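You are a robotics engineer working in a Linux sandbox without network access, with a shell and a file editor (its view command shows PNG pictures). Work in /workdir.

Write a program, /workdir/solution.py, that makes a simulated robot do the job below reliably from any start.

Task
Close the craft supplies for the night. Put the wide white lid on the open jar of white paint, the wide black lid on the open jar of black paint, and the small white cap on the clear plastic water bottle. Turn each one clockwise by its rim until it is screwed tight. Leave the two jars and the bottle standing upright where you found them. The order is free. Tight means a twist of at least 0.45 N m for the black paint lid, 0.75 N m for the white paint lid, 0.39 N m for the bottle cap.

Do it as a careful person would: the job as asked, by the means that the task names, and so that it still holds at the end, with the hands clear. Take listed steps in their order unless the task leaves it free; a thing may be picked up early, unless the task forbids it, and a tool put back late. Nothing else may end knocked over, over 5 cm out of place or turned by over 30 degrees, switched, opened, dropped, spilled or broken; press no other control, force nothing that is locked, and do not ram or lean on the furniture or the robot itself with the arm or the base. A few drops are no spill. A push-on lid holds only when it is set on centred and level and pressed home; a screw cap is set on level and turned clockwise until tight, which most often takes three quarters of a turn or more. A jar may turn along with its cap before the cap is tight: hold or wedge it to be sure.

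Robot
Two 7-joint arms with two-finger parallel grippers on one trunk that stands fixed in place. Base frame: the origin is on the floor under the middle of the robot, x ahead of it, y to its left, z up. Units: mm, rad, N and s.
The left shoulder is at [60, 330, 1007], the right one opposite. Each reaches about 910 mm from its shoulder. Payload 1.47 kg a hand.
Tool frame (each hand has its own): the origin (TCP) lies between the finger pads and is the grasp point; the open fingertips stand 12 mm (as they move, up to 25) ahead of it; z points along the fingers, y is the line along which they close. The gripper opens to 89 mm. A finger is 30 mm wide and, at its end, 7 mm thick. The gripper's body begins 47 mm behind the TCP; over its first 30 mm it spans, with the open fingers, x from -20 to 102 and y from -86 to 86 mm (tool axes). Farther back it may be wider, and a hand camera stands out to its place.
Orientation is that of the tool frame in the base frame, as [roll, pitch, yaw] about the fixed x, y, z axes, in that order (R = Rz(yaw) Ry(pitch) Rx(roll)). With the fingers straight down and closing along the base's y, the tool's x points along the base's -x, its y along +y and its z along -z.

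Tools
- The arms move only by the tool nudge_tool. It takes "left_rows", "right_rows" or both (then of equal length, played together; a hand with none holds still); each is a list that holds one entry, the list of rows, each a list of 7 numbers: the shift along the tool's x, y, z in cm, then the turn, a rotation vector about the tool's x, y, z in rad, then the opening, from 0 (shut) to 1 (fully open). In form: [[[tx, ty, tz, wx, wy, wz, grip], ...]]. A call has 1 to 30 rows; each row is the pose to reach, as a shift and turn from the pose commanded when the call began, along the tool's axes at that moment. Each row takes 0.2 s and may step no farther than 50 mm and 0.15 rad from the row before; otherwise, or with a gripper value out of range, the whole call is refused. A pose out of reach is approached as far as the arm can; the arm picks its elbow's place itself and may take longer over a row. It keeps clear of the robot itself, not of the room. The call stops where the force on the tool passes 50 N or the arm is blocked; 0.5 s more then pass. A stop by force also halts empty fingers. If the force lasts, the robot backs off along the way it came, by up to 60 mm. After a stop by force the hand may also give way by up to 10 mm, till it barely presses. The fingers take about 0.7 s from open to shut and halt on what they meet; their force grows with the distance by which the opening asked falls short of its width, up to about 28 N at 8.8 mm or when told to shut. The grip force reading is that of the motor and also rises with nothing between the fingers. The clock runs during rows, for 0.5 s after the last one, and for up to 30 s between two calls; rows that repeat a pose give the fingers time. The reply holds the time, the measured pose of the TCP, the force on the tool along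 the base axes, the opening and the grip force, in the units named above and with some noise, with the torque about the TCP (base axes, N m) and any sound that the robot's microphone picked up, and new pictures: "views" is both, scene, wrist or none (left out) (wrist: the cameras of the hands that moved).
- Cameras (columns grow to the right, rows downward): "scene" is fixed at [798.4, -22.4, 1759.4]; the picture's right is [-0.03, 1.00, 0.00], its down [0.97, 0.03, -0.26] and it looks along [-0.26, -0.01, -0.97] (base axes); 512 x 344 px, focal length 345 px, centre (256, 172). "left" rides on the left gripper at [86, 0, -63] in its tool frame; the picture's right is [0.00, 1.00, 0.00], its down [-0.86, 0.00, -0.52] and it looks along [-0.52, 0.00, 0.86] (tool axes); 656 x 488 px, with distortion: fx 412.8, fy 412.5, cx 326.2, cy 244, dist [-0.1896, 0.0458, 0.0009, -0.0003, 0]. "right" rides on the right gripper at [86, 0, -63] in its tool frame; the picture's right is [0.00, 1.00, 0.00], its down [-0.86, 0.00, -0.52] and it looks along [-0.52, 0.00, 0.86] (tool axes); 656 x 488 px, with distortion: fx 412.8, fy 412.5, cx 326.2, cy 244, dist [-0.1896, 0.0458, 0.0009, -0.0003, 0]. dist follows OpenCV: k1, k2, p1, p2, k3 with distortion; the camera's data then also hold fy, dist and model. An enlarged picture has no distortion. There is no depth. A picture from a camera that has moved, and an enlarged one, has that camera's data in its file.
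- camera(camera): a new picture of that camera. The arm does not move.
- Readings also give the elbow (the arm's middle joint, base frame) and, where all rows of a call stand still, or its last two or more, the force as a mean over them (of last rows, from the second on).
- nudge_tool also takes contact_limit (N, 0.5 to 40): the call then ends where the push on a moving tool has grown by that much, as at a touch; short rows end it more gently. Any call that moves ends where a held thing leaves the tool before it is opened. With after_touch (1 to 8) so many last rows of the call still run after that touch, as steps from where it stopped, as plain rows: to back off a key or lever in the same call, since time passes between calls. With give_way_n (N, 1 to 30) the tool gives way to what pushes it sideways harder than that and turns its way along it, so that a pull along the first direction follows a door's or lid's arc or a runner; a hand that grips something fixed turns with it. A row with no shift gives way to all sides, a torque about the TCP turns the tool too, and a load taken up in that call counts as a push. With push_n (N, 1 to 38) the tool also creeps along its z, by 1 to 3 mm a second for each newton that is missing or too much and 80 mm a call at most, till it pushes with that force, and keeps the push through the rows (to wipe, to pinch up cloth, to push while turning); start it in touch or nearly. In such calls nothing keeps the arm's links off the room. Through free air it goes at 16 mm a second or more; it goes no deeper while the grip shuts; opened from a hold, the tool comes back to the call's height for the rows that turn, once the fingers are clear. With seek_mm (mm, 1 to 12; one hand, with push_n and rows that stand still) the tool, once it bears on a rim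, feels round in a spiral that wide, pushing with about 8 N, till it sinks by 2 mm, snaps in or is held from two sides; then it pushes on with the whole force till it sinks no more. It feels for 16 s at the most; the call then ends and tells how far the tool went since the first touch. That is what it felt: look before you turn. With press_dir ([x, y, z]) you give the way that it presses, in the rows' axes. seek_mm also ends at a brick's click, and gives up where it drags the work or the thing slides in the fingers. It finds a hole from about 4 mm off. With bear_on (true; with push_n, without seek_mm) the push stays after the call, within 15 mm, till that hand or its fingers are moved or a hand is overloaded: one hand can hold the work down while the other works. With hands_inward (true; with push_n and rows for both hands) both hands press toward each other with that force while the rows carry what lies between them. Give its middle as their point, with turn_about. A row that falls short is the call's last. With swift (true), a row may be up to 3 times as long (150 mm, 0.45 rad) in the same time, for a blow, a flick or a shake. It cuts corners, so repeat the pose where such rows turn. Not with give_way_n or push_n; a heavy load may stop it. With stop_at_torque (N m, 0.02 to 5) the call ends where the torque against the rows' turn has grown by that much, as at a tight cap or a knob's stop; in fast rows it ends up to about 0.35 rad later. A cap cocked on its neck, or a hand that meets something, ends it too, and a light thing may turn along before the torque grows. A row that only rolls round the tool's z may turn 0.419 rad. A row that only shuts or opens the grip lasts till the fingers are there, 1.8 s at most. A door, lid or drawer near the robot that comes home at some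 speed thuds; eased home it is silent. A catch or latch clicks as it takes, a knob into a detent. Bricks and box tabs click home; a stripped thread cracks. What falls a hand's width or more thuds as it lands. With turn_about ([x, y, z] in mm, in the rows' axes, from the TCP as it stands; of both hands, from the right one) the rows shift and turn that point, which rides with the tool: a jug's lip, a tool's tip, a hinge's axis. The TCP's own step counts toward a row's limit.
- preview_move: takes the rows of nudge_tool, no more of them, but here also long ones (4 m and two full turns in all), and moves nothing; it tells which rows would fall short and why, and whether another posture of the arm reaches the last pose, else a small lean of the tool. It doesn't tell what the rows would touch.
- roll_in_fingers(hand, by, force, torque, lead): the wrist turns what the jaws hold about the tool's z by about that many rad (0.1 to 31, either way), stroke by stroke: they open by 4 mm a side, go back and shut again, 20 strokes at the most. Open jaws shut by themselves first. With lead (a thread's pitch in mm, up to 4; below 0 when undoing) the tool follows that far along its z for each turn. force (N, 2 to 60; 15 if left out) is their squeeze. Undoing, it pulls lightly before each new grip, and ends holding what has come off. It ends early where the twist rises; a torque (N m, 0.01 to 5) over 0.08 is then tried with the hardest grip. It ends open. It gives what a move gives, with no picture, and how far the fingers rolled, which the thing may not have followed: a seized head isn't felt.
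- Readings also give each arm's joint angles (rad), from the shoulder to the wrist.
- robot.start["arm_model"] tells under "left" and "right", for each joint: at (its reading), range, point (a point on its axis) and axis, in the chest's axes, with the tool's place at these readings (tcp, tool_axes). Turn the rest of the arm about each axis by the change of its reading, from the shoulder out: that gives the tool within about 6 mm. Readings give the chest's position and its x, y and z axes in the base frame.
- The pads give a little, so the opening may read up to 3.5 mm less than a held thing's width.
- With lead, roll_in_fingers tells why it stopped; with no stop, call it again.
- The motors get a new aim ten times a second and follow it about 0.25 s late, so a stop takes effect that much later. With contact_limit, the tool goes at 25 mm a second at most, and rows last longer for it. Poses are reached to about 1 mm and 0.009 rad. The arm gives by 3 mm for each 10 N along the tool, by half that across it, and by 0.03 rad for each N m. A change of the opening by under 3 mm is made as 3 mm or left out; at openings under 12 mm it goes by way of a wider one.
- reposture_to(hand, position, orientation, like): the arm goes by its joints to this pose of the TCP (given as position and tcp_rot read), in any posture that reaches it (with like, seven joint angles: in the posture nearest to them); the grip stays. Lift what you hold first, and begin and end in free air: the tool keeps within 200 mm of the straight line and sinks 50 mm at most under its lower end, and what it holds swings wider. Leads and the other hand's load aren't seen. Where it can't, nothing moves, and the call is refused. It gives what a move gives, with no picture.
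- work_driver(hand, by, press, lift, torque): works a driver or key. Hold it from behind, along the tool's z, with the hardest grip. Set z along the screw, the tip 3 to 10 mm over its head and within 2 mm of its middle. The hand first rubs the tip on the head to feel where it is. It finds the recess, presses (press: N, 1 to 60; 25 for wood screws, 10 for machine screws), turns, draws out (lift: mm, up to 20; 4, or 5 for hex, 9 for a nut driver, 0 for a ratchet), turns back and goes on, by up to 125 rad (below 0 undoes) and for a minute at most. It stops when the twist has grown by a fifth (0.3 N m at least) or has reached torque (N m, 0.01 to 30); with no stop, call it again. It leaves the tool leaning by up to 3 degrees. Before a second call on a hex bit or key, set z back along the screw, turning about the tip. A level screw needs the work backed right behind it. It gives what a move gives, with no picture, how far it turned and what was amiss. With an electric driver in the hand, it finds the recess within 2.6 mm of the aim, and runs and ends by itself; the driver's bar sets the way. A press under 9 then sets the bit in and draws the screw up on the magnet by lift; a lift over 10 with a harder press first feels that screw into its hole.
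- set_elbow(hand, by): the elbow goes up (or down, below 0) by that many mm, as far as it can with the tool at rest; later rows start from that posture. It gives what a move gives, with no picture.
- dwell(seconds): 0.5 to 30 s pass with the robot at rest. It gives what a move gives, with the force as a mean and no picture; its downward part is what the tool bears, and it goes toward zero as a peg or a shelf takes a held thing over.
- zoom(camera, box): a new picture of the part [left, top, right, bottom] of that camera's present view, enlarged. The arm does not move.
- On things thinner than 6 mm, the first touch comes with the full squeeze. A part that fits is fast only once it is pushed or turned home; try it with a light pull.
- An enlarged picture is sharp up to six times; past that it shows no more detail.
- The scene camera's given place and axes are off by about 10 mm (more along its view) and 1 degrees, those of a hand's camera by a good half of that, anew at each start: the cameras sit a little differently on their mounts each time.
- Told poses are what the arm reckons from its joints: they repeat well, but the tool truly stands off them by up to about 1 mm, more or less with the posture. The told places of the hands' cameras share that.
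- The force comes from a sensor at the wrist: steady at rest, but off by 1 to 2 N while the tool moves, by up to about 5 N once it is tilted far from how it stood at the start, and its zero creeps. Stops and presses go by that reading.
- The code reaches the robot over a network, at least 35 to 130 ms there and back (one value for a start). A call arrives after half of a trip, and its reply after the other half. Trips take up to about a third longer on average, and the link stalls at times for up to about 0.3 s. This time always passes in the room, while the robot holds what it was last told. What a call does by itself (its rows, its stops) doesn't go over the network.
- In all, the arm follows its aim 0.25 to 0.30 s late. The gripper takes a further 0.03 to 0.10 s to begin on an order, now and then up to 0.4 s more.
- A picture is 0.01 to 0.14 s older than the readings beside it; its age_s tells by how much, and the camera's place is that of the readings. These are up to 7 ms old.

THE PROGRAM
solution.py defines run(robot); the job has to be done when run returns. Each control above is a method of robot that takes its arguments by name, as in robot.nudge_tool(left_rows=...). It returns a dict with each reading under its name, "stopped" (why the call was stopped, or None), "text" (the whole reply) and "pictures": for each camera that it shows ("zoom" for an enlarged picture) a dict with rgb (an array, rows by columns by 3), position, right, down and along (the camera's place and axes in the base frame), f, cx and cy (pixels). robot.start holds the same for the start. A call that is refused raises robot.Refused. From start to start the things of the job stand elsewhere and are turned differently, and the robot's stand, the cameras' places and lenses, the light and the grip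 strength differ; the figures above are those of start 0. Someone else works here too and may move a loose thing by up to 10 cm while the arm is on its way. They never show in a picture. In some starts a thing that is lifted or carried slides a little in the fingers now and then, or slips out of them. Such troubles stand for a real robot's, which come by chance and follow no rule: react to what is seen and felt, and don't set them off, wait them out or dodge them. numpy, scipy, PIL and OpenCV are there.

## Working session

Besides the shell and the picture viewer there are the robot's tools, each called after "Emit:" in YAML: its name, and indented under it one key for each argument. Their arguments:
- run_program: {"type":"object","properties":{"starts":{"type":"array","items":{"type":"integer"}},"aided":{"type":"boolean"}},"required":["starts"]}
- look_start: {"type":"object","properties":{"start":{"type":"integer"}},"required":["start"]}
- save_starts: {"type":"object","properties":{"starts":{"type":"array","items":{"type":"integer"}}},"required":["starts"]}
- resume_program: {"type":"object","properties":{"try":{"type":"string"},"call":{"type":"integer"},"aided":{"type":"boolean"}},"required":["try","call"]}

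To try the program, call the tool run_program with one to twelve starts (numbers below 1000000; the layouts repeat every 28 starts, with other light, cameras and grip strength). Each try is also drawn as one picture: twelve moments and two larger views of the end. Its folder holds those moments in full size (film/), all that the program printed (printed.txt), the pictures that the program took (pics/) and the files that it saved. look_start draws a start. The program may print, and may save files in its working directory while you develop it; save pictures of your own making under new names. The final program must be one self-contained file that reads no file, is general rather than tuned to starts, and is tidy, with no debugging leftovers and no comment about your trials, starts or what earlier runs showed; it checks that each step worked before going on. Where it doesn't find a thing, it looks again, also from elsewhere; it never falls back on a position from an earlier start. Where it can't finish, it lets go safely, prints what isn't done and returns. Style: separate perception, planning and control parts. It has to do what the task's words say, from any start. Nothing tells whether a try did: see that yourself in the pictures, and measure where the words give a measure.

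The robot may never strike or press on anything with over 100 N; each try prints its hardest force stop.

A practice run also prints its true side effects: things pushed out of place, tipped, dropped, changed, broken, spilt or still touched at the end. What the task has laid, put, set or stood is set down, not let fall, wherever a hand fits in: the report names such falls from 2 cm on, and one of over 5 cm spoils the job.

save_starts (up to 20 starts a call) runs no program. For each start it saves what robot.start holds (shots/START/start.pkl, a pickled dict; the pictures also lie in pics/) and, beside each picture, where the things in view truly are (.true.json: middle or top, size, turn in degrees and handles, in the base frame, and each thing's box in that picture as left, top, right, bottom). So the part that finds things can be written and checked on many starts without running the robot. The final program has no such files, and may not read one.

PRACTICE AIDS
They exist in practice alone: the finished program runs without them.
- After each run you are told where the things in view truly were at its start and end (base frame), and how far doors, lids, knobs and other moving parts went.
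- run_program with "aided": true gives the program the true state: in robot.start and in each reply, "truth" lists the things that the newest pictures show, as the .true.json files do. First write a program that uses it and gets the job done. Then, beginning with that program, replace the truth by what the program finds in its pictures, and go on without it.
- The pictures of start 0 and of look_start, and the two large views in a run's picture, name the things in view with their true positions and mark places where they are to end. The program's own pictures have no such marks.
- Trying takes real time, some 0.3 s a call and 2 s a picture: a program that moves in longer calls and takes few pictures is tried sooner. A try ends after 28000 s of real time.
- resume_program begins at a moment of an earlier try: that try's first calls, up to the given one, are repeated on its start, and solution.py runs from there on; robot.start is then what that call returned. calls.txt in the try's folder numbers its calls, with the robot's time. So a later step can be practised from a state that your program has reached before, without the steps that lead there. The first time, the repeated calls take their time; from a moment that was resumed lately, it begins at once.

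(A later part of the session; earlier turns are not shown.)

Emit:
run_program:
  starts: [3]
  aided: true

```text
start 3: the program ran to its end; ended at 350 s after 217 calls; force stops 0; side effects: none; picture: runs/007_start3/film.png
truly, at the start (base frame, mm): white paint jar middle [498.0, -23.0, 793.0], turned 171.0 degrees; black paint jar middle [564.0, -205.0, 793.0], turned -12.0 degrees; water bottle middle [683.0, -3.0, 854.0], turned 141.0 degrees; black paint lid middle [480.0, -120.0, 766.0], turned -90.0 degrees; white paint lid middle [480.0, 220.0, 766.0], turned -90.0 degrees
truly, at the end (base frame, mm): white paint jar middle [498.0, -23.0, 793.0], turned 170.0 degrees; black paint jar middle [564.0, -204.0, 793.0], turned -20.0 degrees; water bottle middle [683.0, -3.0, 854.0], turned 140.0 degrees; black paint lid middle [564.0, -204.0, 823.0], turned 65.0 degrees
truly, parts that move: glue gun trigger turns from 0 (shut) to 17 (open) degrees: -0 at the start, -0 to -0 on the way, -0 at the end; loaded glue stick slides from 0 (shut) to 126 (open) mm: 0 at the start, 0 to 0 on the way, 0 at the end
he amount asked; th []
      TRUE water bottle [683.0, -3.0, 854.0] 141.0 0 [760.0, 948.0]
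      TRUE bottle cap [683.0, -3.0, 944.0] 2.0 0 [936.0, 952.0]
   inc 252.9 tw 0.01 -0.00 right t 319.3 [682.7  -3.2 963.7] [-106.04  109.82] F [0.2, 0.7, -0.3] T [-0.1, 0.0, 0.01] w 31.3 gf 27.5 stop  []
   inc 253.8 tw 0.32 -0.32 right t 320.5 [682.   -3.2 963.8] [-106.93  109.82] F [-0.3, 0.8, -0.3] T [-0.09, 0.19, 0.32] w 31.3 gf 27.5 stop  []
   inc 255.2 tw 0.34 -0.35 right t 321.7 [682.4  -3.2 963.7] [-108.31  109.77] F [-0.8, 0.8, -0.3] T [-0.05, 0.13, 0.34] w 31.3 gf 28.0 stop  []
   inc 256.8 tw 0.35 -0.36 right t 322.9 [682.   -3.3 963.7] [-109.9  110. ] F [-1.2, 1.1, 0.0] T [0.03, 0.31, 0.35] w 31.5 gf 28.1 stop  []
      TRUE water bottle [682.0, -3.0, 854.0] 140.0 0 [760.0, 948.0]
      TRUE bottle cap [682.0, -3.0, 944.0] -2.0 1 [936.0, 952.0]
   inc 258.1 tw 0.42 -0.44 right t 324.1 [682.1  -3.1 963.7] [-111.24  109.94] F [-1.9, 1.5, 0.1] T [0.19, 0.38, 0.42] w 31.5 gf 28.6 stop  []
   inc 259.4 tw 0.42 -0.45 right t 325.3 [682.2  -2.9 963.6] [-112.52  109.88] F [-2.1, 1.3, -0.5] T [0.17, 0.32, 0.42] w 31.3 gf 28.0 stop  []
   inc 260.6 tw 0.48 -0.50 right t 326.6 [682.4  -3.4 963.6] [-113.72  110.  ] F [-2.3, 1.7, -0.4] T [0.12, 0.27, 0.48] w 31.3 gf 28.4 stop  []
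   inc 262.1 tw 0.50 -0.54 right t 327.7 [682.5  -3.1 963.6] [-115.25  109.94] F [-2.8, 1.4, -0.1] T [0.12, 0.24, 0.5] w 31.3 gf 27.9 stop  []
      TRUE water bottle [683.0, -3.0, 854.0] 139.0 0 [760.0, 948.0]
      TRUE bottle cap [682.0, -3.0, 944.0] -7.0 1 [936.0, 952.0]
   inc 263.4 tw 0.53 -0.57 right t 329.0 [682.2  -3.3 963.6] [-116.59  110.11] F [-2.3, 1.0, -0.1] T [0.12, 0.24, 0.53] w 31.3 gf 27.8 stop  []
   inc 264.9 tw 0.57 -0.60 right t 330.2 [682.4  -2.9 963.6] [-118.04  109.88] F [-2.4, 1.1, -0.1] T [0.17, 0.28, 0.57] w 31.3 gf 27.8 stop  []
   inc 266.1 tw 0.58 -0.61 right t 331.4 [682.5  -3.3 963.6] [-119.21  109.88] F [-2.3, 1.6, -0.4] T [0.09, 0.2, 0.58] w 31.3 gf 28.3 stop  []
   inc 267.6 tw 0.63 -0.66 right t 332.6 [682.5  -3.3 963.6] [-120.75  110.11] F [-2.9, 1.1, -0.4] T [-0.02, 0.21, 0.63] w 31.3 gf 28.5 stop  []
      TRUE water bottle [683.0, -3.0, 854.0] 139.0 0 [760.0, 948.0]
      TRUE bottle cap [682.0, -3.0, 944.0] -12.0 0 [936.0, 952.0]
      TRUE water bottle [683.0, -3.0, 854.0] 140.0 0 [760.0, 948.0]
      TRUE bottle cap [683.0, -3.0, 944.0] -10.0 0 [936.0, 952.0]
[-0.1  -1.02 -0.15  2.59 -0.06  1.22 -0.19]
[ 0.12 -1.05 -0.27  2.57 -0.23  1.25 -0.02]
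```

```bash
cd /workdir; cut -c1-215 runs/007_start3/printed.txt | head -150
```

```text
home left t 3.4 [ 330.1  400.4 1076.9] [-0.13 69.77] F [-0.1, -0.3, -0.1] T [0.04, -0.01, 0.02] w 88.8 gf 0.1 stop  []
[-0.08 -1.01 -0.16  2.58 -0.07  1.22 -0.18] [-0.08 -1.01 -0.16  2.58 -0.08  1.23 -0.17]
home right t 6.6 [ 330.4 -400.1 1076.4] [-0.04 70.  ] F [-0.5, 0.7, -0.5] T [-0.1, -0.08, -0.04] w 88.8 gf 0.0 stop  []
[-0.08 -1.01 -0.16  2.58 -0.07  1.23 -0.18] [-0.08 -1.01 -0.16  2.58 -0.08  1.23 -0.17]
===== Job(container='black jar', lid='black lid', twist=0.45) right 84.99999999999999 [102.5  67.5] 110.0
met False
held right t 16.7 [ 563.2 -216.8  794.3] [85.   23.19] F [0.5, 1.7, -0.8] T [0.03, 0.02, 0.04] w 61.1 gf 28.0 stop  []
[ 1.89 -1.32 -1.97  2.08 -0.03  0.65 -1.81] [ 1.9  -1.3  -1.98  2.09  0.02  0.64 -1.85]
      TRUE black paint jar [564.0, -205.0, 793.0] -12.0 0 [760.0, 826.0]
met False
lid left t 26.2 [ 480.1 -120.6  787.3] [ 43.16 110.11] F [-0.1, 0.3, 2.8] T [0.02, 0.02, 0.0] w 60.1 gf 27.7 stop  []
hover left t 30.4 [ 563.5 -206.   879.1] [102.4  109.77] F [0.1, 0.2, -0.1] T [-0.04, 0.01, 0.01] w 60.1 gf 27.6 stop  []
      TRUE black paint jar [564.0, -205.0, 793.0] -12.0 0 [760.0, 826.0]
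      TRUE black paint lid [563.0, -206.0, 858.0] -30.0 0 [852.0, 865.0]
met True
touch left t 33.8 [ 564.5 -205.3  846.8] [102.91 110.28] F [0.1, 0.3, 0.6] T [0.03, -0.05, 0.02] w 60.1 gf 27.6 stop stopped in row 8 (left hand): the force on the tool changed by as much []
depth 4.922273111665049
push left t 35.0 [ 564.5 -205.4  846.7] [102.91 110.28] F [-0.9, 1.0, 3.0] T [0.09, -0.02, 0.04] w 60.1 gf 27.9 stop  []
depth 5.022273111664958
      TRUE black paint jar [564.0, -206.0, 793.0] -12.0 0 [760.0, 826.0]
      TRUE black paint lid [565.0, -206.0, 826.0] -30.0 0 [819.0, 833.0]
 turn 35 tw 0.06 -0.02 depth 5.4 left t 37.2 [ 564.3 -205.2  846.3] [ 67.85 110.23] F [1.0, 0.3, 3.5] T [0.0, -0.01, 0.06] w 60.1 gf 27.8 stop  []
      TRUE black paint jar [564.0, -205.0, 793.0] -12.0 0 [760.0, 826.0]
      TRUE black paint lid [564.0, -205.0, 826.0] -65.0 0 [819.0, 832.0]
 turn 70 tw 0.06 -0.03 depth 7.1 left t 44.7 [ 564.  -205.   844.6] [ 67.51 110.11] F [2.2, -0.5, 0.3] T [-0.02, 0.0, 0.06] w 60.9 gf 28.4 stop  []
 turn 105 tw 0.07 -0.04 depth 7.7 left t 51.9 [ 563.8 -205.3  844. ] [ 67.68 110.4 ] F [3.2, -0.5, 0.3] T [0.0, 0.0, 0.07] w 60.1 gf 27.7 stop  []
 turn 140 tw 0.05 -0.01 depth 7.8 left t 59.3 [ 564.5 -205.4  843.9] [ 67.35 110.51] F [1.3, 0.9, 1.5] T [-0.03, -0.2, 0.05] w 60.5 gf 27.4 stop  []
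 turn 175 tw 0.05 -0.04 depth 8.4 left t 66.6 [ 563.7 -205.5  843.3] [ 67.61 110.63] F [2.7, -0.4, 0.4] T [-0.03, 0.03, 0.05] w 60.9 gf 27.8 stop  []
      TRUE black paint jar [564.0, -205.0, 793.0] -12.0 0 [760.0, 826.0]
      TRUE black paint lid [564.0, -205.0, 824.0] 155.0 0 [818.0, 831.0]
 turn 210 tw 0.07 -0.04 depth 7.9 left t 73.9 [ 563.8 -205.2  843.8] [ 67.41 110.68] F [2.9, -1.5, 2.6] T [0.01, -0.05, 0.07] w 60.1 gf 27.6 stop  []
 turn 244 tw 0.16 -0.12 depth 8.9 left t 81.9 [ 564.2 -205.3  842.8] [ 67.69 110.63] F [2.7, 0.6, 1.0] T [-0.01, -0.07, 0.16] w 60.5 gf 27.8 stop  []
 turn 252 tw -0.38 0.42 depth 8.5 left t 88.2 [ 563.7 -206.1  843.2] [ 95.12 110.68] F [1.2, 0.3, 0.9] T [-0.03, 0.03, -0.38] w 60.9 gf 28.1 stop stopped in row 3 (left hand): the torque grew by the amount asked; th
      TRUE black paint jar [564.0, -206.0, 793.0] -12.0 0 [760.0, 826.0]
      TRUE black paint lid [564.0, -206.0, 823.0] 79.0 0 [817.0, 830.0]
   inc 252.4 tw 0.01 -0.02 left t 89.5 [ 564.2 -206.1  843.2] [ 94.3  110.63] F [0.6, 0.3, 0.4] T [0.0, 0.01, 0.01] w 60.9 gf 27.8 stop  []
   inc 253.2 tw 0.40 -0.40 left t 90.7 [ 564.6 -206.2  843.2] [ 93.49 110.68] F [0.7, -0.3, 0.2] T [-0.03, 0.02, 0.4] w 60.9 gf 27.0 stop  []
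   inc 254.5 tw 0.44 -0.47 left t 91.9 [ 564.6 -206.3  843. ] [ 92.2  110.68] F [-0.4, 0.0, 0.2] T [0.01, 0.04, 0.44] w 60.9 gf 28.2 stop  []
   inc 255.7 tw 0.50 -0.50 left t 93.1 [ 564.4 -206.1  842.9] [ 90.98 110.68] F [0.0, -0.1, 0.1] T [0.0, 0.02, 0.5] w 60.9 gf 28.0 stop  []
      TRUE black paint jar [565.0, -206.0, 793.0] -14.0 0 [760.0, 826.0]
      TRUE black paint lid [565.0, -206.0, 823.0] 74.0 0 [817.0, 830.0]
   inc 257.2 tw 0.55 -0.53 left t 94.3 [ 564.7 -206.3  842.9] [ 89.48 110.68] F [-0.5, -0.1, 0.1] T [0.01, 0.02, 0.55] w 60.9 gf 27.1 stop  []
   inc 258.6 tw 0.49 -0.54 left t 95.5 [ 564.3 -205.9  842.9] [ 88.11 110.68] F [0.1, 0.5, 0.2] T [0.01, 0.04, 0.49] w 60.9 gf 27.7 stop  []
   inc 260.2 tw 0.46 -0.45 left t 96.7 [ 564.5 -205.3  842.8] [ 86.5  110.63] F [1.4, 1.3, 0.0] T [-0.02, 0.01, 0.46] w 60.9 gf 28.2 stop  []
   inc 261.2 tw 0.53 -0.54 left t 97.9 [ 564.9 -205.8  842.9] [ 85.44 110.4 ] F [0.8, 2.5, 0.3] T [0.12, 0.03, 0.53] w 60.9 gf 27.9 stop  []
      TRUE black paint jar [565.0, -205.0, 793.0] -17.0 0 [760.0, 826.0]
      TRUE black paint lid [565.0, -205.0, 823.0] 69.0 0 [817.0, 830.0]
   inc 262.8 tw 0.56 -0.57 left t 99.2 [ 564.7 -205.6  842.9] [ 83.85 110.68] F [1.0, 2.9, 0.0] T [0.14, 0.03, 0.56] w 60.9 gf 27.9 stop  []
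   inc 264.4 tw 0.54 -0.53 left t 100.4 [ 564.  -205.4  843. ] [ 82.29 110.51] F [1.6, 0.8, 0.1] T [0.13, 0.13, 0.54] w 60.9 gf 27.5 stop  []
   inc 266.0 tw 0.51 -0.50 left t 101.6 [ 564.7 -205.8  843. ] [ 80.68 110.63] F [0.6, 1.1, 0.3] T [0.14, 0.07, 0.51] w 60.9 gf 27.8 stop  []
   inc 266.9 tw 0.62 -0.61 left t 102.8 [ 564.4 -205.4  843. ] [ 79.78 110.4 ] F [1.4, 1.4, 0.1] T [0.07, 0.05, 0.62] w 60.9 gf 27.3 stop  []
      TRUE black paint jar [565.0, -205.0, 793.0] -21.0 1 [760.0, 827.0]
      TRUE black paint lid [565.0, -205.0, 823.0] 63.0 1 [816.0, 830.0]
      TRUE black paint jar [564.0, -204.0, 793.0] -20.0 1 [760.0, 827.0]
      TRUE black paint lid [564.0, -204.0, 823.0] 64.0 1 [816.0, 830.0]
[ 0.06 -1.03 -0.23  2.57 -0.18  1.24 -0.07]
[-0.11 -1.02 -0.14  2.58 -0.05  1.22 -0.2 ]
===== Job(container='white jar', lid='white lid', twist=0.75) right 70.0 [87.5 52.5] 110.0
met False
held right t 132.6 [493.9 -33.9 794.9] [69.88 22.91] F [0.1, 2.2, -0.7] T [-0.03, -0.02, -0.1] w 60.5 gf 27.9 stop  []
[ 2.2  -1.45 -1.92  2.5   0.15 -0.34 -1.81] [ 2.2  -1.46 -1.9   2.49  0.22 -0.34 -1.87]
      TRUE white paint jar [498.0, -23.0, 793.0] 171.0 0 [760.0, 826.0]
met False
lid left t 141.5 [480.  218.6 786.4] [ 90.2  110.11] F [0.3, 0.3, 0.2] T [-0.02, 0.03, 0.0] w 60.1 gf 27.7 stop  []
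hover left t 145.8 [499.1 -22.9 879.5] [ 87.81 110.11] F [0.1, 0.3, 0.0] T [-0.04, 0.0, 0.02] w 60.1 gf 28.2 stop  []
      TRUE white paint jar [498.0, -23.0, 793.0] 171.0 0 [760.0, 826.0]
      TRUE white paint lid [499.0, -22.0, 860.0] -92.0 0 [853.0, 866.0]
met True
touch left t 149.0 [498.2 -23.9 845.7] [ 87.31 110.11] F [-0.1, -0.1, 0.3] T [-0.01, -0.05, -0.01] w 60.1 gf 27.8 stop stopped in row 8 (left hand): the force on the tool changed by as much []
depth 6.022273111664958
push left t 150.2 [498.1 -24.  845.6] [ 87.31 110.11] F [-1.8, 1.1, 3.8] T [0.03, -0.02, 0.01] w 60.1 gf 27.6 stop  []
depth 6.122273111664981
      TRUE white paint jar [498.0, -23.0, 793.0] 171.0 0 [760.0, 826.0]
      TRUE white paint lid [498.0, -23.0, 826.0] -93.0 0 [819.0, 833.0]
 turn 35 tw 0.06 -0.16 depth 6.5 left t 152.5 [497.1 -24.1 845.2] [ 52.64 109.88] F [-2.2, 1.9, 4.4] T [-0.19, 0.08, 0.06] w 60.1 gf 28.1 stop  []
      TRUE white paint jar [498.0, -23.0, 793.0] 171.0 0 [760.0, 826.0]
      TRUE white paint lid [498.0, -23.0, 826.0] -128.0 0 [819.0, 832.0]
 turn 70 tw 0.07 -0.17 depth 8.1 left t 160.4 [497.4 -23.3 843.6] [ 52.36 109.82] F [-1.8, 1.3, 3.8] T [-0.02, 0.12, 0.07] w 60.9 gf 27.8 stop  []
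 turn 104 tw 0.05 -0.16 depth 8.7 left t 168.2 [497.5 -23.6 843. ] [ 52.49 109.88] F [-1.0, 1.2, 0.2] T [-0.01, 0.1, 0.05] w 60.5 gf 27.5 stop  []
 turn 139 tw 0.05 -0.14 depth 8.8 left t 175.7 [497.  -23.7 842.9] [ 52.62 109.94] F [-1.4, 0.3, 1.1] T [0.01, 0.17, 0.05] w 60.1 gf 27.9 stop  []
 turn 174 tw 0.05 -0.12 depth 9.2 left t 183.1 [497.9 -22.7 842.5] [ 52.97 110.  ] F [-0.6, 0.4, 1.0] T [-0.02, 0.02, 0.05] w 60.9 gf 28.1 stop  []
      TRUE white paint jar [498.0, -23.0, 793.0] 171.0 0 [760.0, 826.0]
      TRUE white paint lid [498.0, -23.0, 824.0] 94.0 0 [818.0, 831.0]
 turn 209 tw 0.02 -0.10 depth 9.5 left t 190.6 [497.9 -23.4 842.2] [ 52.74 110.  ] F [-1.9, 1.1, 0.7] T [0.01, 0.09, 0.02] w 60.5 gf 28.2 stop  []
 turn 244 tw 0.16 -0.22 depth 9.8 left t 197.8 [498.4 -22.9 841.9] [ 52.57 110.  ] F [-1.1, 0.7, 0.4] T [-0.02, 0.01, 0.16] w 60.1 gf 27.4 stop  []
 turn 252 tw -0.11 0.03 depth 10.5 left t 204.1 [497.9 -22.7 841.2] [ 79.42 110.11] F [-1.2, 1.3, 0.4] T [-0.02, 0.02, -0.11] w 60.9 gf 28.2 stop stopped in row 3 (left hand): the torque grew by the amount asked; th
      TRUE white paint jar [498.0, -23.0, 793.0] 170.0 0 [760.0, 826.0]
      TRUE white paint lid [498.0, -23.0, 823.0] 16.0 0 [817.0, 830.0]
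   inc 252.5 tw 0.25 -0.29 left t 205.4 [498.1 -22.7 841.2] [ 78.71 110.11] F [0.5, -0.6, 0.1] T [-0.07, -0.01, 0.25] w 60.9 gf 27.5 stop  []
   inc 253.4 tw 0.62 -0.69 left t 206.6 [498.6 -22.9 841.2] [ 77.82 110.11] F [-0.3, -0.4, 0.3] T [0.0, -0.01, 0.62] w 60.9 gf 27.9 stop  []
   inc 254.8 tw 0.66 -0.75 left t 207.8 [498.3 -22.8 841.2] [ 76.39 110.11] F [1.3, -0.6, 0.2] T [0.0, 0.0, 0.66] w 60.9 gf 27.5 stop  []
   inc 255.9 tw 0.75 -0.82 left t 209.0 [498.6 -23.1 841.2] [ 75.24 110.11] F [0.3, -0.7, 0.1] T [-0.02, 0.0, 0.75] w 60.9 gf 27.7 stop  []
      TRUE white paint jar [499.0, -23.0, 793.0] 169.0 0 [760.0, 826.0]
      TRUE white paint lid [499.0, -23.0, 823.0] 12.0 0 [817.0, 830.0]
   inc 257.3 tw 0.81 -0.89 left t 210.2 [498.5 -22.9 841.2] [ 73.92 110.11] F [0.3, -0.5, 0.5] T [-0.01, -0.02, 0.81] w 60.9 gf 27.7 stop  []
   inc 258.6 tw 0.87 -0.98 left t 211.4 [498.3 -22.9 841.2] [ 72.63 110.17] F [1.9, -1.1, 0.2] T [0.01, 0.0, 0.87] w 60.9 gf 27.8 stop  []
   inc 260.1 tw 0.95 -1.05 left t 212.7 [498.5 -23.  841.2] [ 71.12 110.23] F [1.8, -0.8, 0.3] T [-0.02, -0.03, 0.95] w 60.9 gf 27.3 stop  []
   inc 261.4 tw 1.00 -1.09 left t 213.8 [498.8 -23.2 841.2] [ 69.78 110.17] F [0.3, -0.5, 0.2] T [-0.02, 0.0, 1.0] w 60.9 gf 27.6 stop  []
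      TRUE white paint jar [499.0, -23.0, 793.0] 169.0 0 [760.0, 826.0]
      TRUE white paint lid [499.0, -23.0, 823.0] 7.0 0 [817.0, 830.0]
   inc 262.5 tw 1.06 -1.17 left t 215.1 [498.5 -23.  841.1] [ 68.71 110.23] F [1.3, -0.5, 0.2] T [0.0, 0.0, 1.06] w 60.9 gf 27.3 stop  []
   inc 264.2 tw 0.99 -1.07 left t 216.3 [498.8 -23.3 841.1] [ 67.02 110.28] F [0.3, -0.4, 0.3] T [-0.07, -0.09, 0.99] w 60.9 gf 27.8 stop  []
   inc 265.4 tw 1.03 -1.10 left t 217.5 [498.7 -22.4 841.1] [ 65.74 110.28] F [1.1, -1.1, 0.3] T [-0.04, -0.07, 1.03] w 60.9 gf 27.9 stop  []
   inc 266.8 tw 1.12 -1.20 left t 218.7 [498.5 -22.5 841.2] [ 64.41 110.28] F [1.8, -1.3, 0.2] T [-0.02, -0.02, 1.12] w 60.9 gf 26.9 stop  []
      TRUE white paint jar [498.0, -23.0, 793.0] 168.0 0 [760.0, 826.0]
      TRUE white paint lid [498.0, -23.0, 823.0] 4.0 0 [817.0, 830.0]
      TRUE white paint jar [498.0, -23.0, 793.0] 170.0 0 [760.0, 826.0]
      TRUE white paint lid [498.0, -23.0, 823.0] 6.0 0 [817.0, 830.0]
[-0.04 -1.02 -0.17  2.57 -0.1   1.23 -0.14]
[-0.09 -1.01 -0.15  2.57 -0.07  1.23 -0.18]
===== Job(container='bottle', lid='cap', twist=0.39) left -84.99999999999999 [ -97.5 -132.5] 110.0
met False
held left t 247.5 [682.3   7.7 857.1] [-84.99  10.18] F [0.1, 0.6, 0.3] T [0.05, -0.01, 0.03] w 59.6 gf 27.7 stop  []
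[ 2.51 -1.57 -1.81  1.57  0.06  0.54 -1.74] [ 2.52 -1.55 -1.83  1.57  0.11  0.54 -1.78]
      TRUE water bottle [683.0, -3.0, 854.0] 141.0 0 [760.0, 948.0]
met False
lid right t 256.2 [619.8 -80.4 789.6] [-80.99 110.  ] F [0.1, 0.6, -0.3] T [-0.06, 0.02, 0.01] w 31.5 gf 27.8 stop  []
hover right t 260.2 [ 683.    -3.3 1005. ] [-97.06 109.88] F [0.1, 0.8, -0.5] T [-0.09, 0.0, 0.0] w 31.5 gf 27.9 stop  []
      TRUE water bottle [683.0, -3.0, 854.0] 141.0 0 [760.0, 948.0]
      TRUE bottle cap [683.0, -3.0, 983.0] -106.0 0 [975.0, 992.0]
met True
touch right t 264.1 [683.2  -3.3 967.9] [-97.62 109.88] F [0.1, 1.1, 0.2] T [-0.07, 0.11, 0.01] w 31.5 gf 28.0 stop stopped in row 11 (right hand): the force on the tool changed by as mu []
depth 9.330739274490952
push right t 265.3 [683.2  -3.3 967.9] [-97.51 109.88] F [0.1, 1.0, 2.4] T [-0.09, 0.16, 0.01] w 31.5 gf 27.8 stop  []
depth 9.330739274490952
      TRUE water bottle [683.0, -3.0, 854.0] 141.0 0 [760.0, 948.0]
      TRUE bottle cap [683.0, -3.0, 946.0] -106.0 0 [938.0, 955.0]
 turn 36 tw -0.03 -0.03 depth 9.7 right t 267.6 [683.1  -3.  967.5] [-133.01  110.  ] F [0.7, 1.7, 2.7] T [-0.06, 0.05, -0.03] w 31.5 gf 28.2 stop  []
      TRUE water bottle [683.0, -3.0, 854.0] 141.0 0 [760.0, 948.0]
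      TRUE bottle cap [683.0, -3.0, 946.0] -142.0 0 [938.0, 954.0]
 turn 70 tw -0.07 0.01 depth 11.6 right t 275.0 [682.9  -3.8 965.6] [-132.71  109.71] F [-0.1, 1.3, -0.4] T [-0.11, -0.08, -0.07] w 31.3 gf 27.1 stop  []
 turn 105 tw -0.04 -0.06 depth 11.8 right t 282.4 [683.1  -3.4 965.4] [-132.34  109.71] F [0.6, 1.2, -0.2] T [-0.11, -0.07, -0.04] w 31.3 gf 27.9 stop  []
 turn 140 tw -0.02 -0.05 depth 12.5 right t 290.0 [683.   -3.5 964.7] [-132.59  109.88] F [0.2, 1.3, -0.5] T [-0.1, -0.06, -0.02] w 31.5 gf 27.7 stop  []
 turn 175 tw -0.03 -0.04 depth 13.0 right t 297.2 [682.8  -3.4 964.2] [-132.49  109.71] F [0.8, 0.7, -0.3] T [-0.12, -0.04, -0.03] w 31.3 gf 27.6 stop  []
      TRUE water bottle [683.0, -3.0, 854.0] 141.0 0 [760.0, 948.0]
      TRUE bottle cap [683.0, -3.0, 945.0] 79.0 0 [937.0, 953.0]
 turn 210 tw -0.04 -0.04 depth 13.2 right t 304.6 [682.7  -3.4 964. ] [-132.54  109.71] F [0.4, 0.6, -0.3] T [-0.11, -0.06, -0.04] w 31.3 gf 28.2 stop  []
 turn 245 tw 0.03 -0.09 depth 13.1 right t 311.8 [682.9  -3.4 964.1] [-132.65  109.48] F [0.6, 1.4, -0.5] T [-0.17, -0.12, 0.03] w 31.5 gf 27.5 stop  []
 turn 252 tw -0.26 0.30 depth 13.5 right t 318.0 [682.7  -3.3 963.7] [-105.28  109.88] F [1.0, 1.0, 0.2] T [-0.08, 0.04, -0.26] w 31.3 gf 27.8 stop stopped in row 3 (right hand): the torque grew by the amount asked;
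      TRUE water bottle [683.0, -3.0, 854.0] 141.0 0 [760.0, 948.0]
      TRUE bottle cap [683.0, -3.0, 944.0] 2.0 0 [936.0, 952.0]
   inc 252.9 tw 0.01 -0.00 right t 319.3 [682.7  -3.2 963.7] [-106.04  109.82] F [0.2, 0.7, -0.3] T [-0.1, 0.0, 0.01] w 31.3 gf 27.5 stop  []
   inc 253.8 tw 0.32 -0.32 right t 320.5 [682.   -3.2 963.8] [-106.93  109.82] F [-0.3, 0.8, -0.3] T [-0.09, 0.19, 0.32] w 31.3 gf 27.5 stop  []
   inc 255.2 tw 0.34 -0.35 right t 321.7 [682.4  -3.2 963.7] [-108.31  109.77] F [-0.8, 0.8, -0.3] T [-0.05, 0.13, 0.34] w 31.3 gf 28.0 stop  []
   inc 256.8 tw 0.35 -0.36 right t 322.9 [682.   -3.3 963.7] [-109.9  110. ] F [-1.2, 1.1, 0.0] T [0.03, 0.31, 0.35] w 31.5 gf 28.1 stop  []
      TRUE water bottle [682.0, -3.0, 854.0] 140.0 0 [760.0, 948.0]
      TRUE bottle cap [682.0, -3.0, 944.0] -2.0 1 [936.0, 952.0]
   inc 258.1 tw 0.42 -0.44 right t 324.1 [682.1  -3.1 963.7] [-111.24  109.94] F [-1.9, 1.5, 0.1] T [0.19, 0.38, 0.42] w 31.5 gf 28.6 stop  []
   inc 259.4 tw 0.42 -0.45 right t 325.3 [682.2  -2.9 963.6] [-112.52  109.88] F [-2.1, 1.3, -0.5] T [0.17, 0.32, 0.42] w 31.3 gf 28.0 stop  []
   inc 260.6 tw 0.48 -0.50 right t 326.6 [682.4  -3.4 963.6] [-113.72  110.  ] F [-2.3, 1.7, -0.4] T [0.12, 0.27, 0.48] w 31.3 gf 28.4 stop  []
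```

View /workdir/runs/007_start3/film.png

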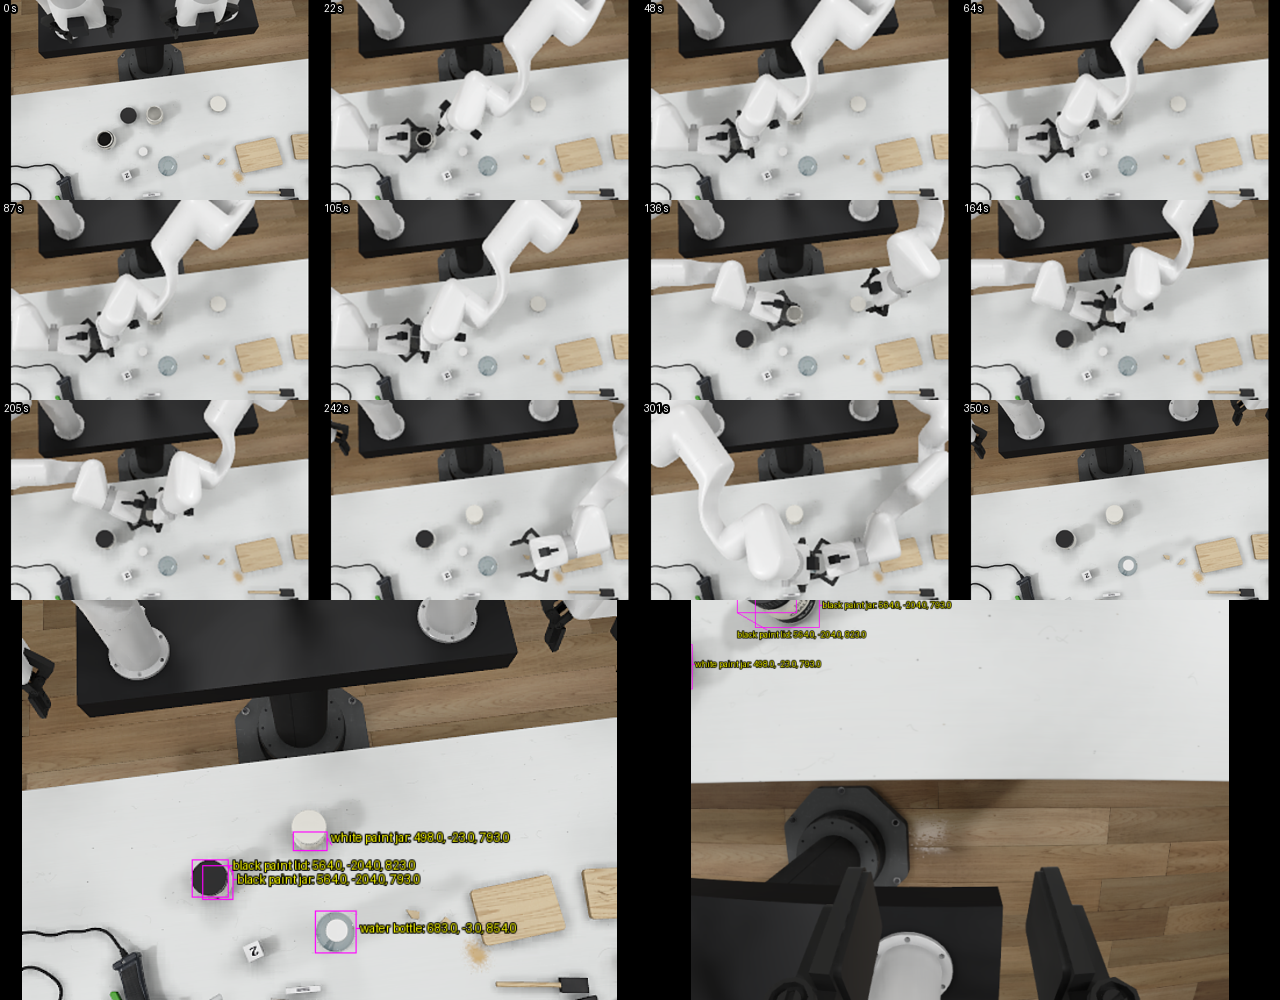

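```bash
cd /workdir && ls . src dev tmp runs && cat src/00_head.py
```

```text
.:
dev
list.py
mont.py
pics
runs
shots
solution.py
src
start0
tmp

dev:
base.py
cam.py
e1.py
e2.py
e3.py
e4.py
e5.py
fake.py
kin.py
layouts.py
util.py

runs:
003_start0
004_start0
005_start3
006_start0
007_start3

src:
00_head.py
30_plan.py
40_ctrl.py

tmp:
f1.py
g1.py
k1.py
k2.py
m.png
m1.png
m2.png
p1.py
"""Screw the lids onto two paint jars and the cap onto a water bottle.

One hand holds a container on the table from the side while the other sets the
lid on and turns it by its rim, stroke by stroke, up to a measured twist.  A
container that cannot be worked on where it stands is carried to a free spot and
put back afterwards.

Units are mm, rad, N and N m.  A pose is [x, y, z, heading, tilt]: the TCP's
place, the bearing of the hand's camera side, and how far the fingers point below
the horizontal.  The fingers always close along a level line.
"""
from dataclasses import dataclass, field, replace
from itertools import product

import cv2
import numpy as np
from scipy.optimize import least_squares
from scipy.spatial.distance import cdist
from scipy.spatial.transform import Rotation

HANDS = ("left", "right")
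UP = np.array([0.0, 0.0, 1.0])
FULL_OPENING = 88.8
rad = np.radians


class Trouble(Exception):
    """A step did not go as planned."""


# =============================================================================
# The things of the job
# =============================================================================

@dataclass(frozen=True)
class Shape:
    """A round thing; its outline is a stack of (radius, top height) cylinders."""
    outline: tuple

    @property
    def radius(self):
        return self.outline[0][0]

    @property
    def height(self):
        return self.outline[-1][1]


JAR = Shape(((31.0, 54.0), (27.3, 66.0)))
BOTTLE = Shape(((32.0, 140.0), (24.0, 160.0), (16.0, 188.0)))
LID = Shape(((30.3, 13.0),))
CAP = Shape(((16.0, 16.0),))


@dataclass(frozen=True)
class Job:
    container: str
    lid: str
    twist: float


SHAPES = {"black jar": JAR, "white jar": JAR, "bottle": BOTTLE,
          "black lid": LID, "white lid": LID, "cap": CAP}
JOBS = (Job("black jar", "black lid", 0.45),
        Job("white jar", "white lid", 0.75),
        Job("bottle", "cap", 0.39))


# =============================================================================
# Geometry
# =============================================================================

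def other(hand):
    return HANDS[1 - HANDS.index(hand)]


def wrap(angle):
    return (angle + np.pi) % (2 * np.pi) - np.pi


def bearing(vector):
    return float(np.arctan2(vector[1], vector[0]))


def unit(vector):
    return vector / np.linalg.norm(vector, axis=-1, keepdims=True)


def axes_of(heading, tilt):
    """The tool's axes as the columns of a matrix; also takes arrays."""
    ch, sh, ct, st = np.cos(heading), np.sin(heading), np.cos(tilt), np.sin(tilt)
    x = np.stack([ch * st, sh * st, ct + 0 * ch], -1)
    z = np.stack([ch * ct, sh * ct, -st + 0 * ch], -1)
    return np.stack([x, np.cross(z, x), z], -1)


def pose_at(point, in_tool, heading, tilt):
    """The pose that brings a point of the tool frame to a point of the room."""
    return np.r_[np.asarray(point) - axes_of(heading, tilt) @ in_tool, heading, tilt]


def shifted(pose, shift):
    return pose + np.r_[shift, 0.0, 0.0]


def backed(pose, distance):
    return shifted(pose, -distance * axes_of(*pose[3:])[:, 2])


def swung(pose, centre, angle):
    """The pose turned about the upright line through centre."""
    turn = Rotation.from_rotvec(angle * UP).as_matrix()[:2, :2]
    return np.r_[centre[:2] + turn @ (pose[:2] - centre[:2]), pose[2], pose[3] + angle, pose[4]]


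def densify(waypoints, step=30.0, turn=0.12):
    """Poses in small steps along straight legs, without the first waypoint."""
    legs = []
    for a, b in zip(waypoints[:-1], waypoints[1:]):
        count = max(np.linalg.norm((b - a)[:3]) / step, np.linalg.norm((b - a)[3:]) / turn, 1)
        legs.append(np.linspace(a, b, int(np.ceil(count)) + 1)[1:])
    return np.vstack(legs)


def fingertip(opening):
    """How far the fingertips stand ahead of the TCP: they move on an arc."""
    return float(np.sqrt(51.4 ** 2 - (opening / 2 - 10.3) ** 2) - 26.5)
```

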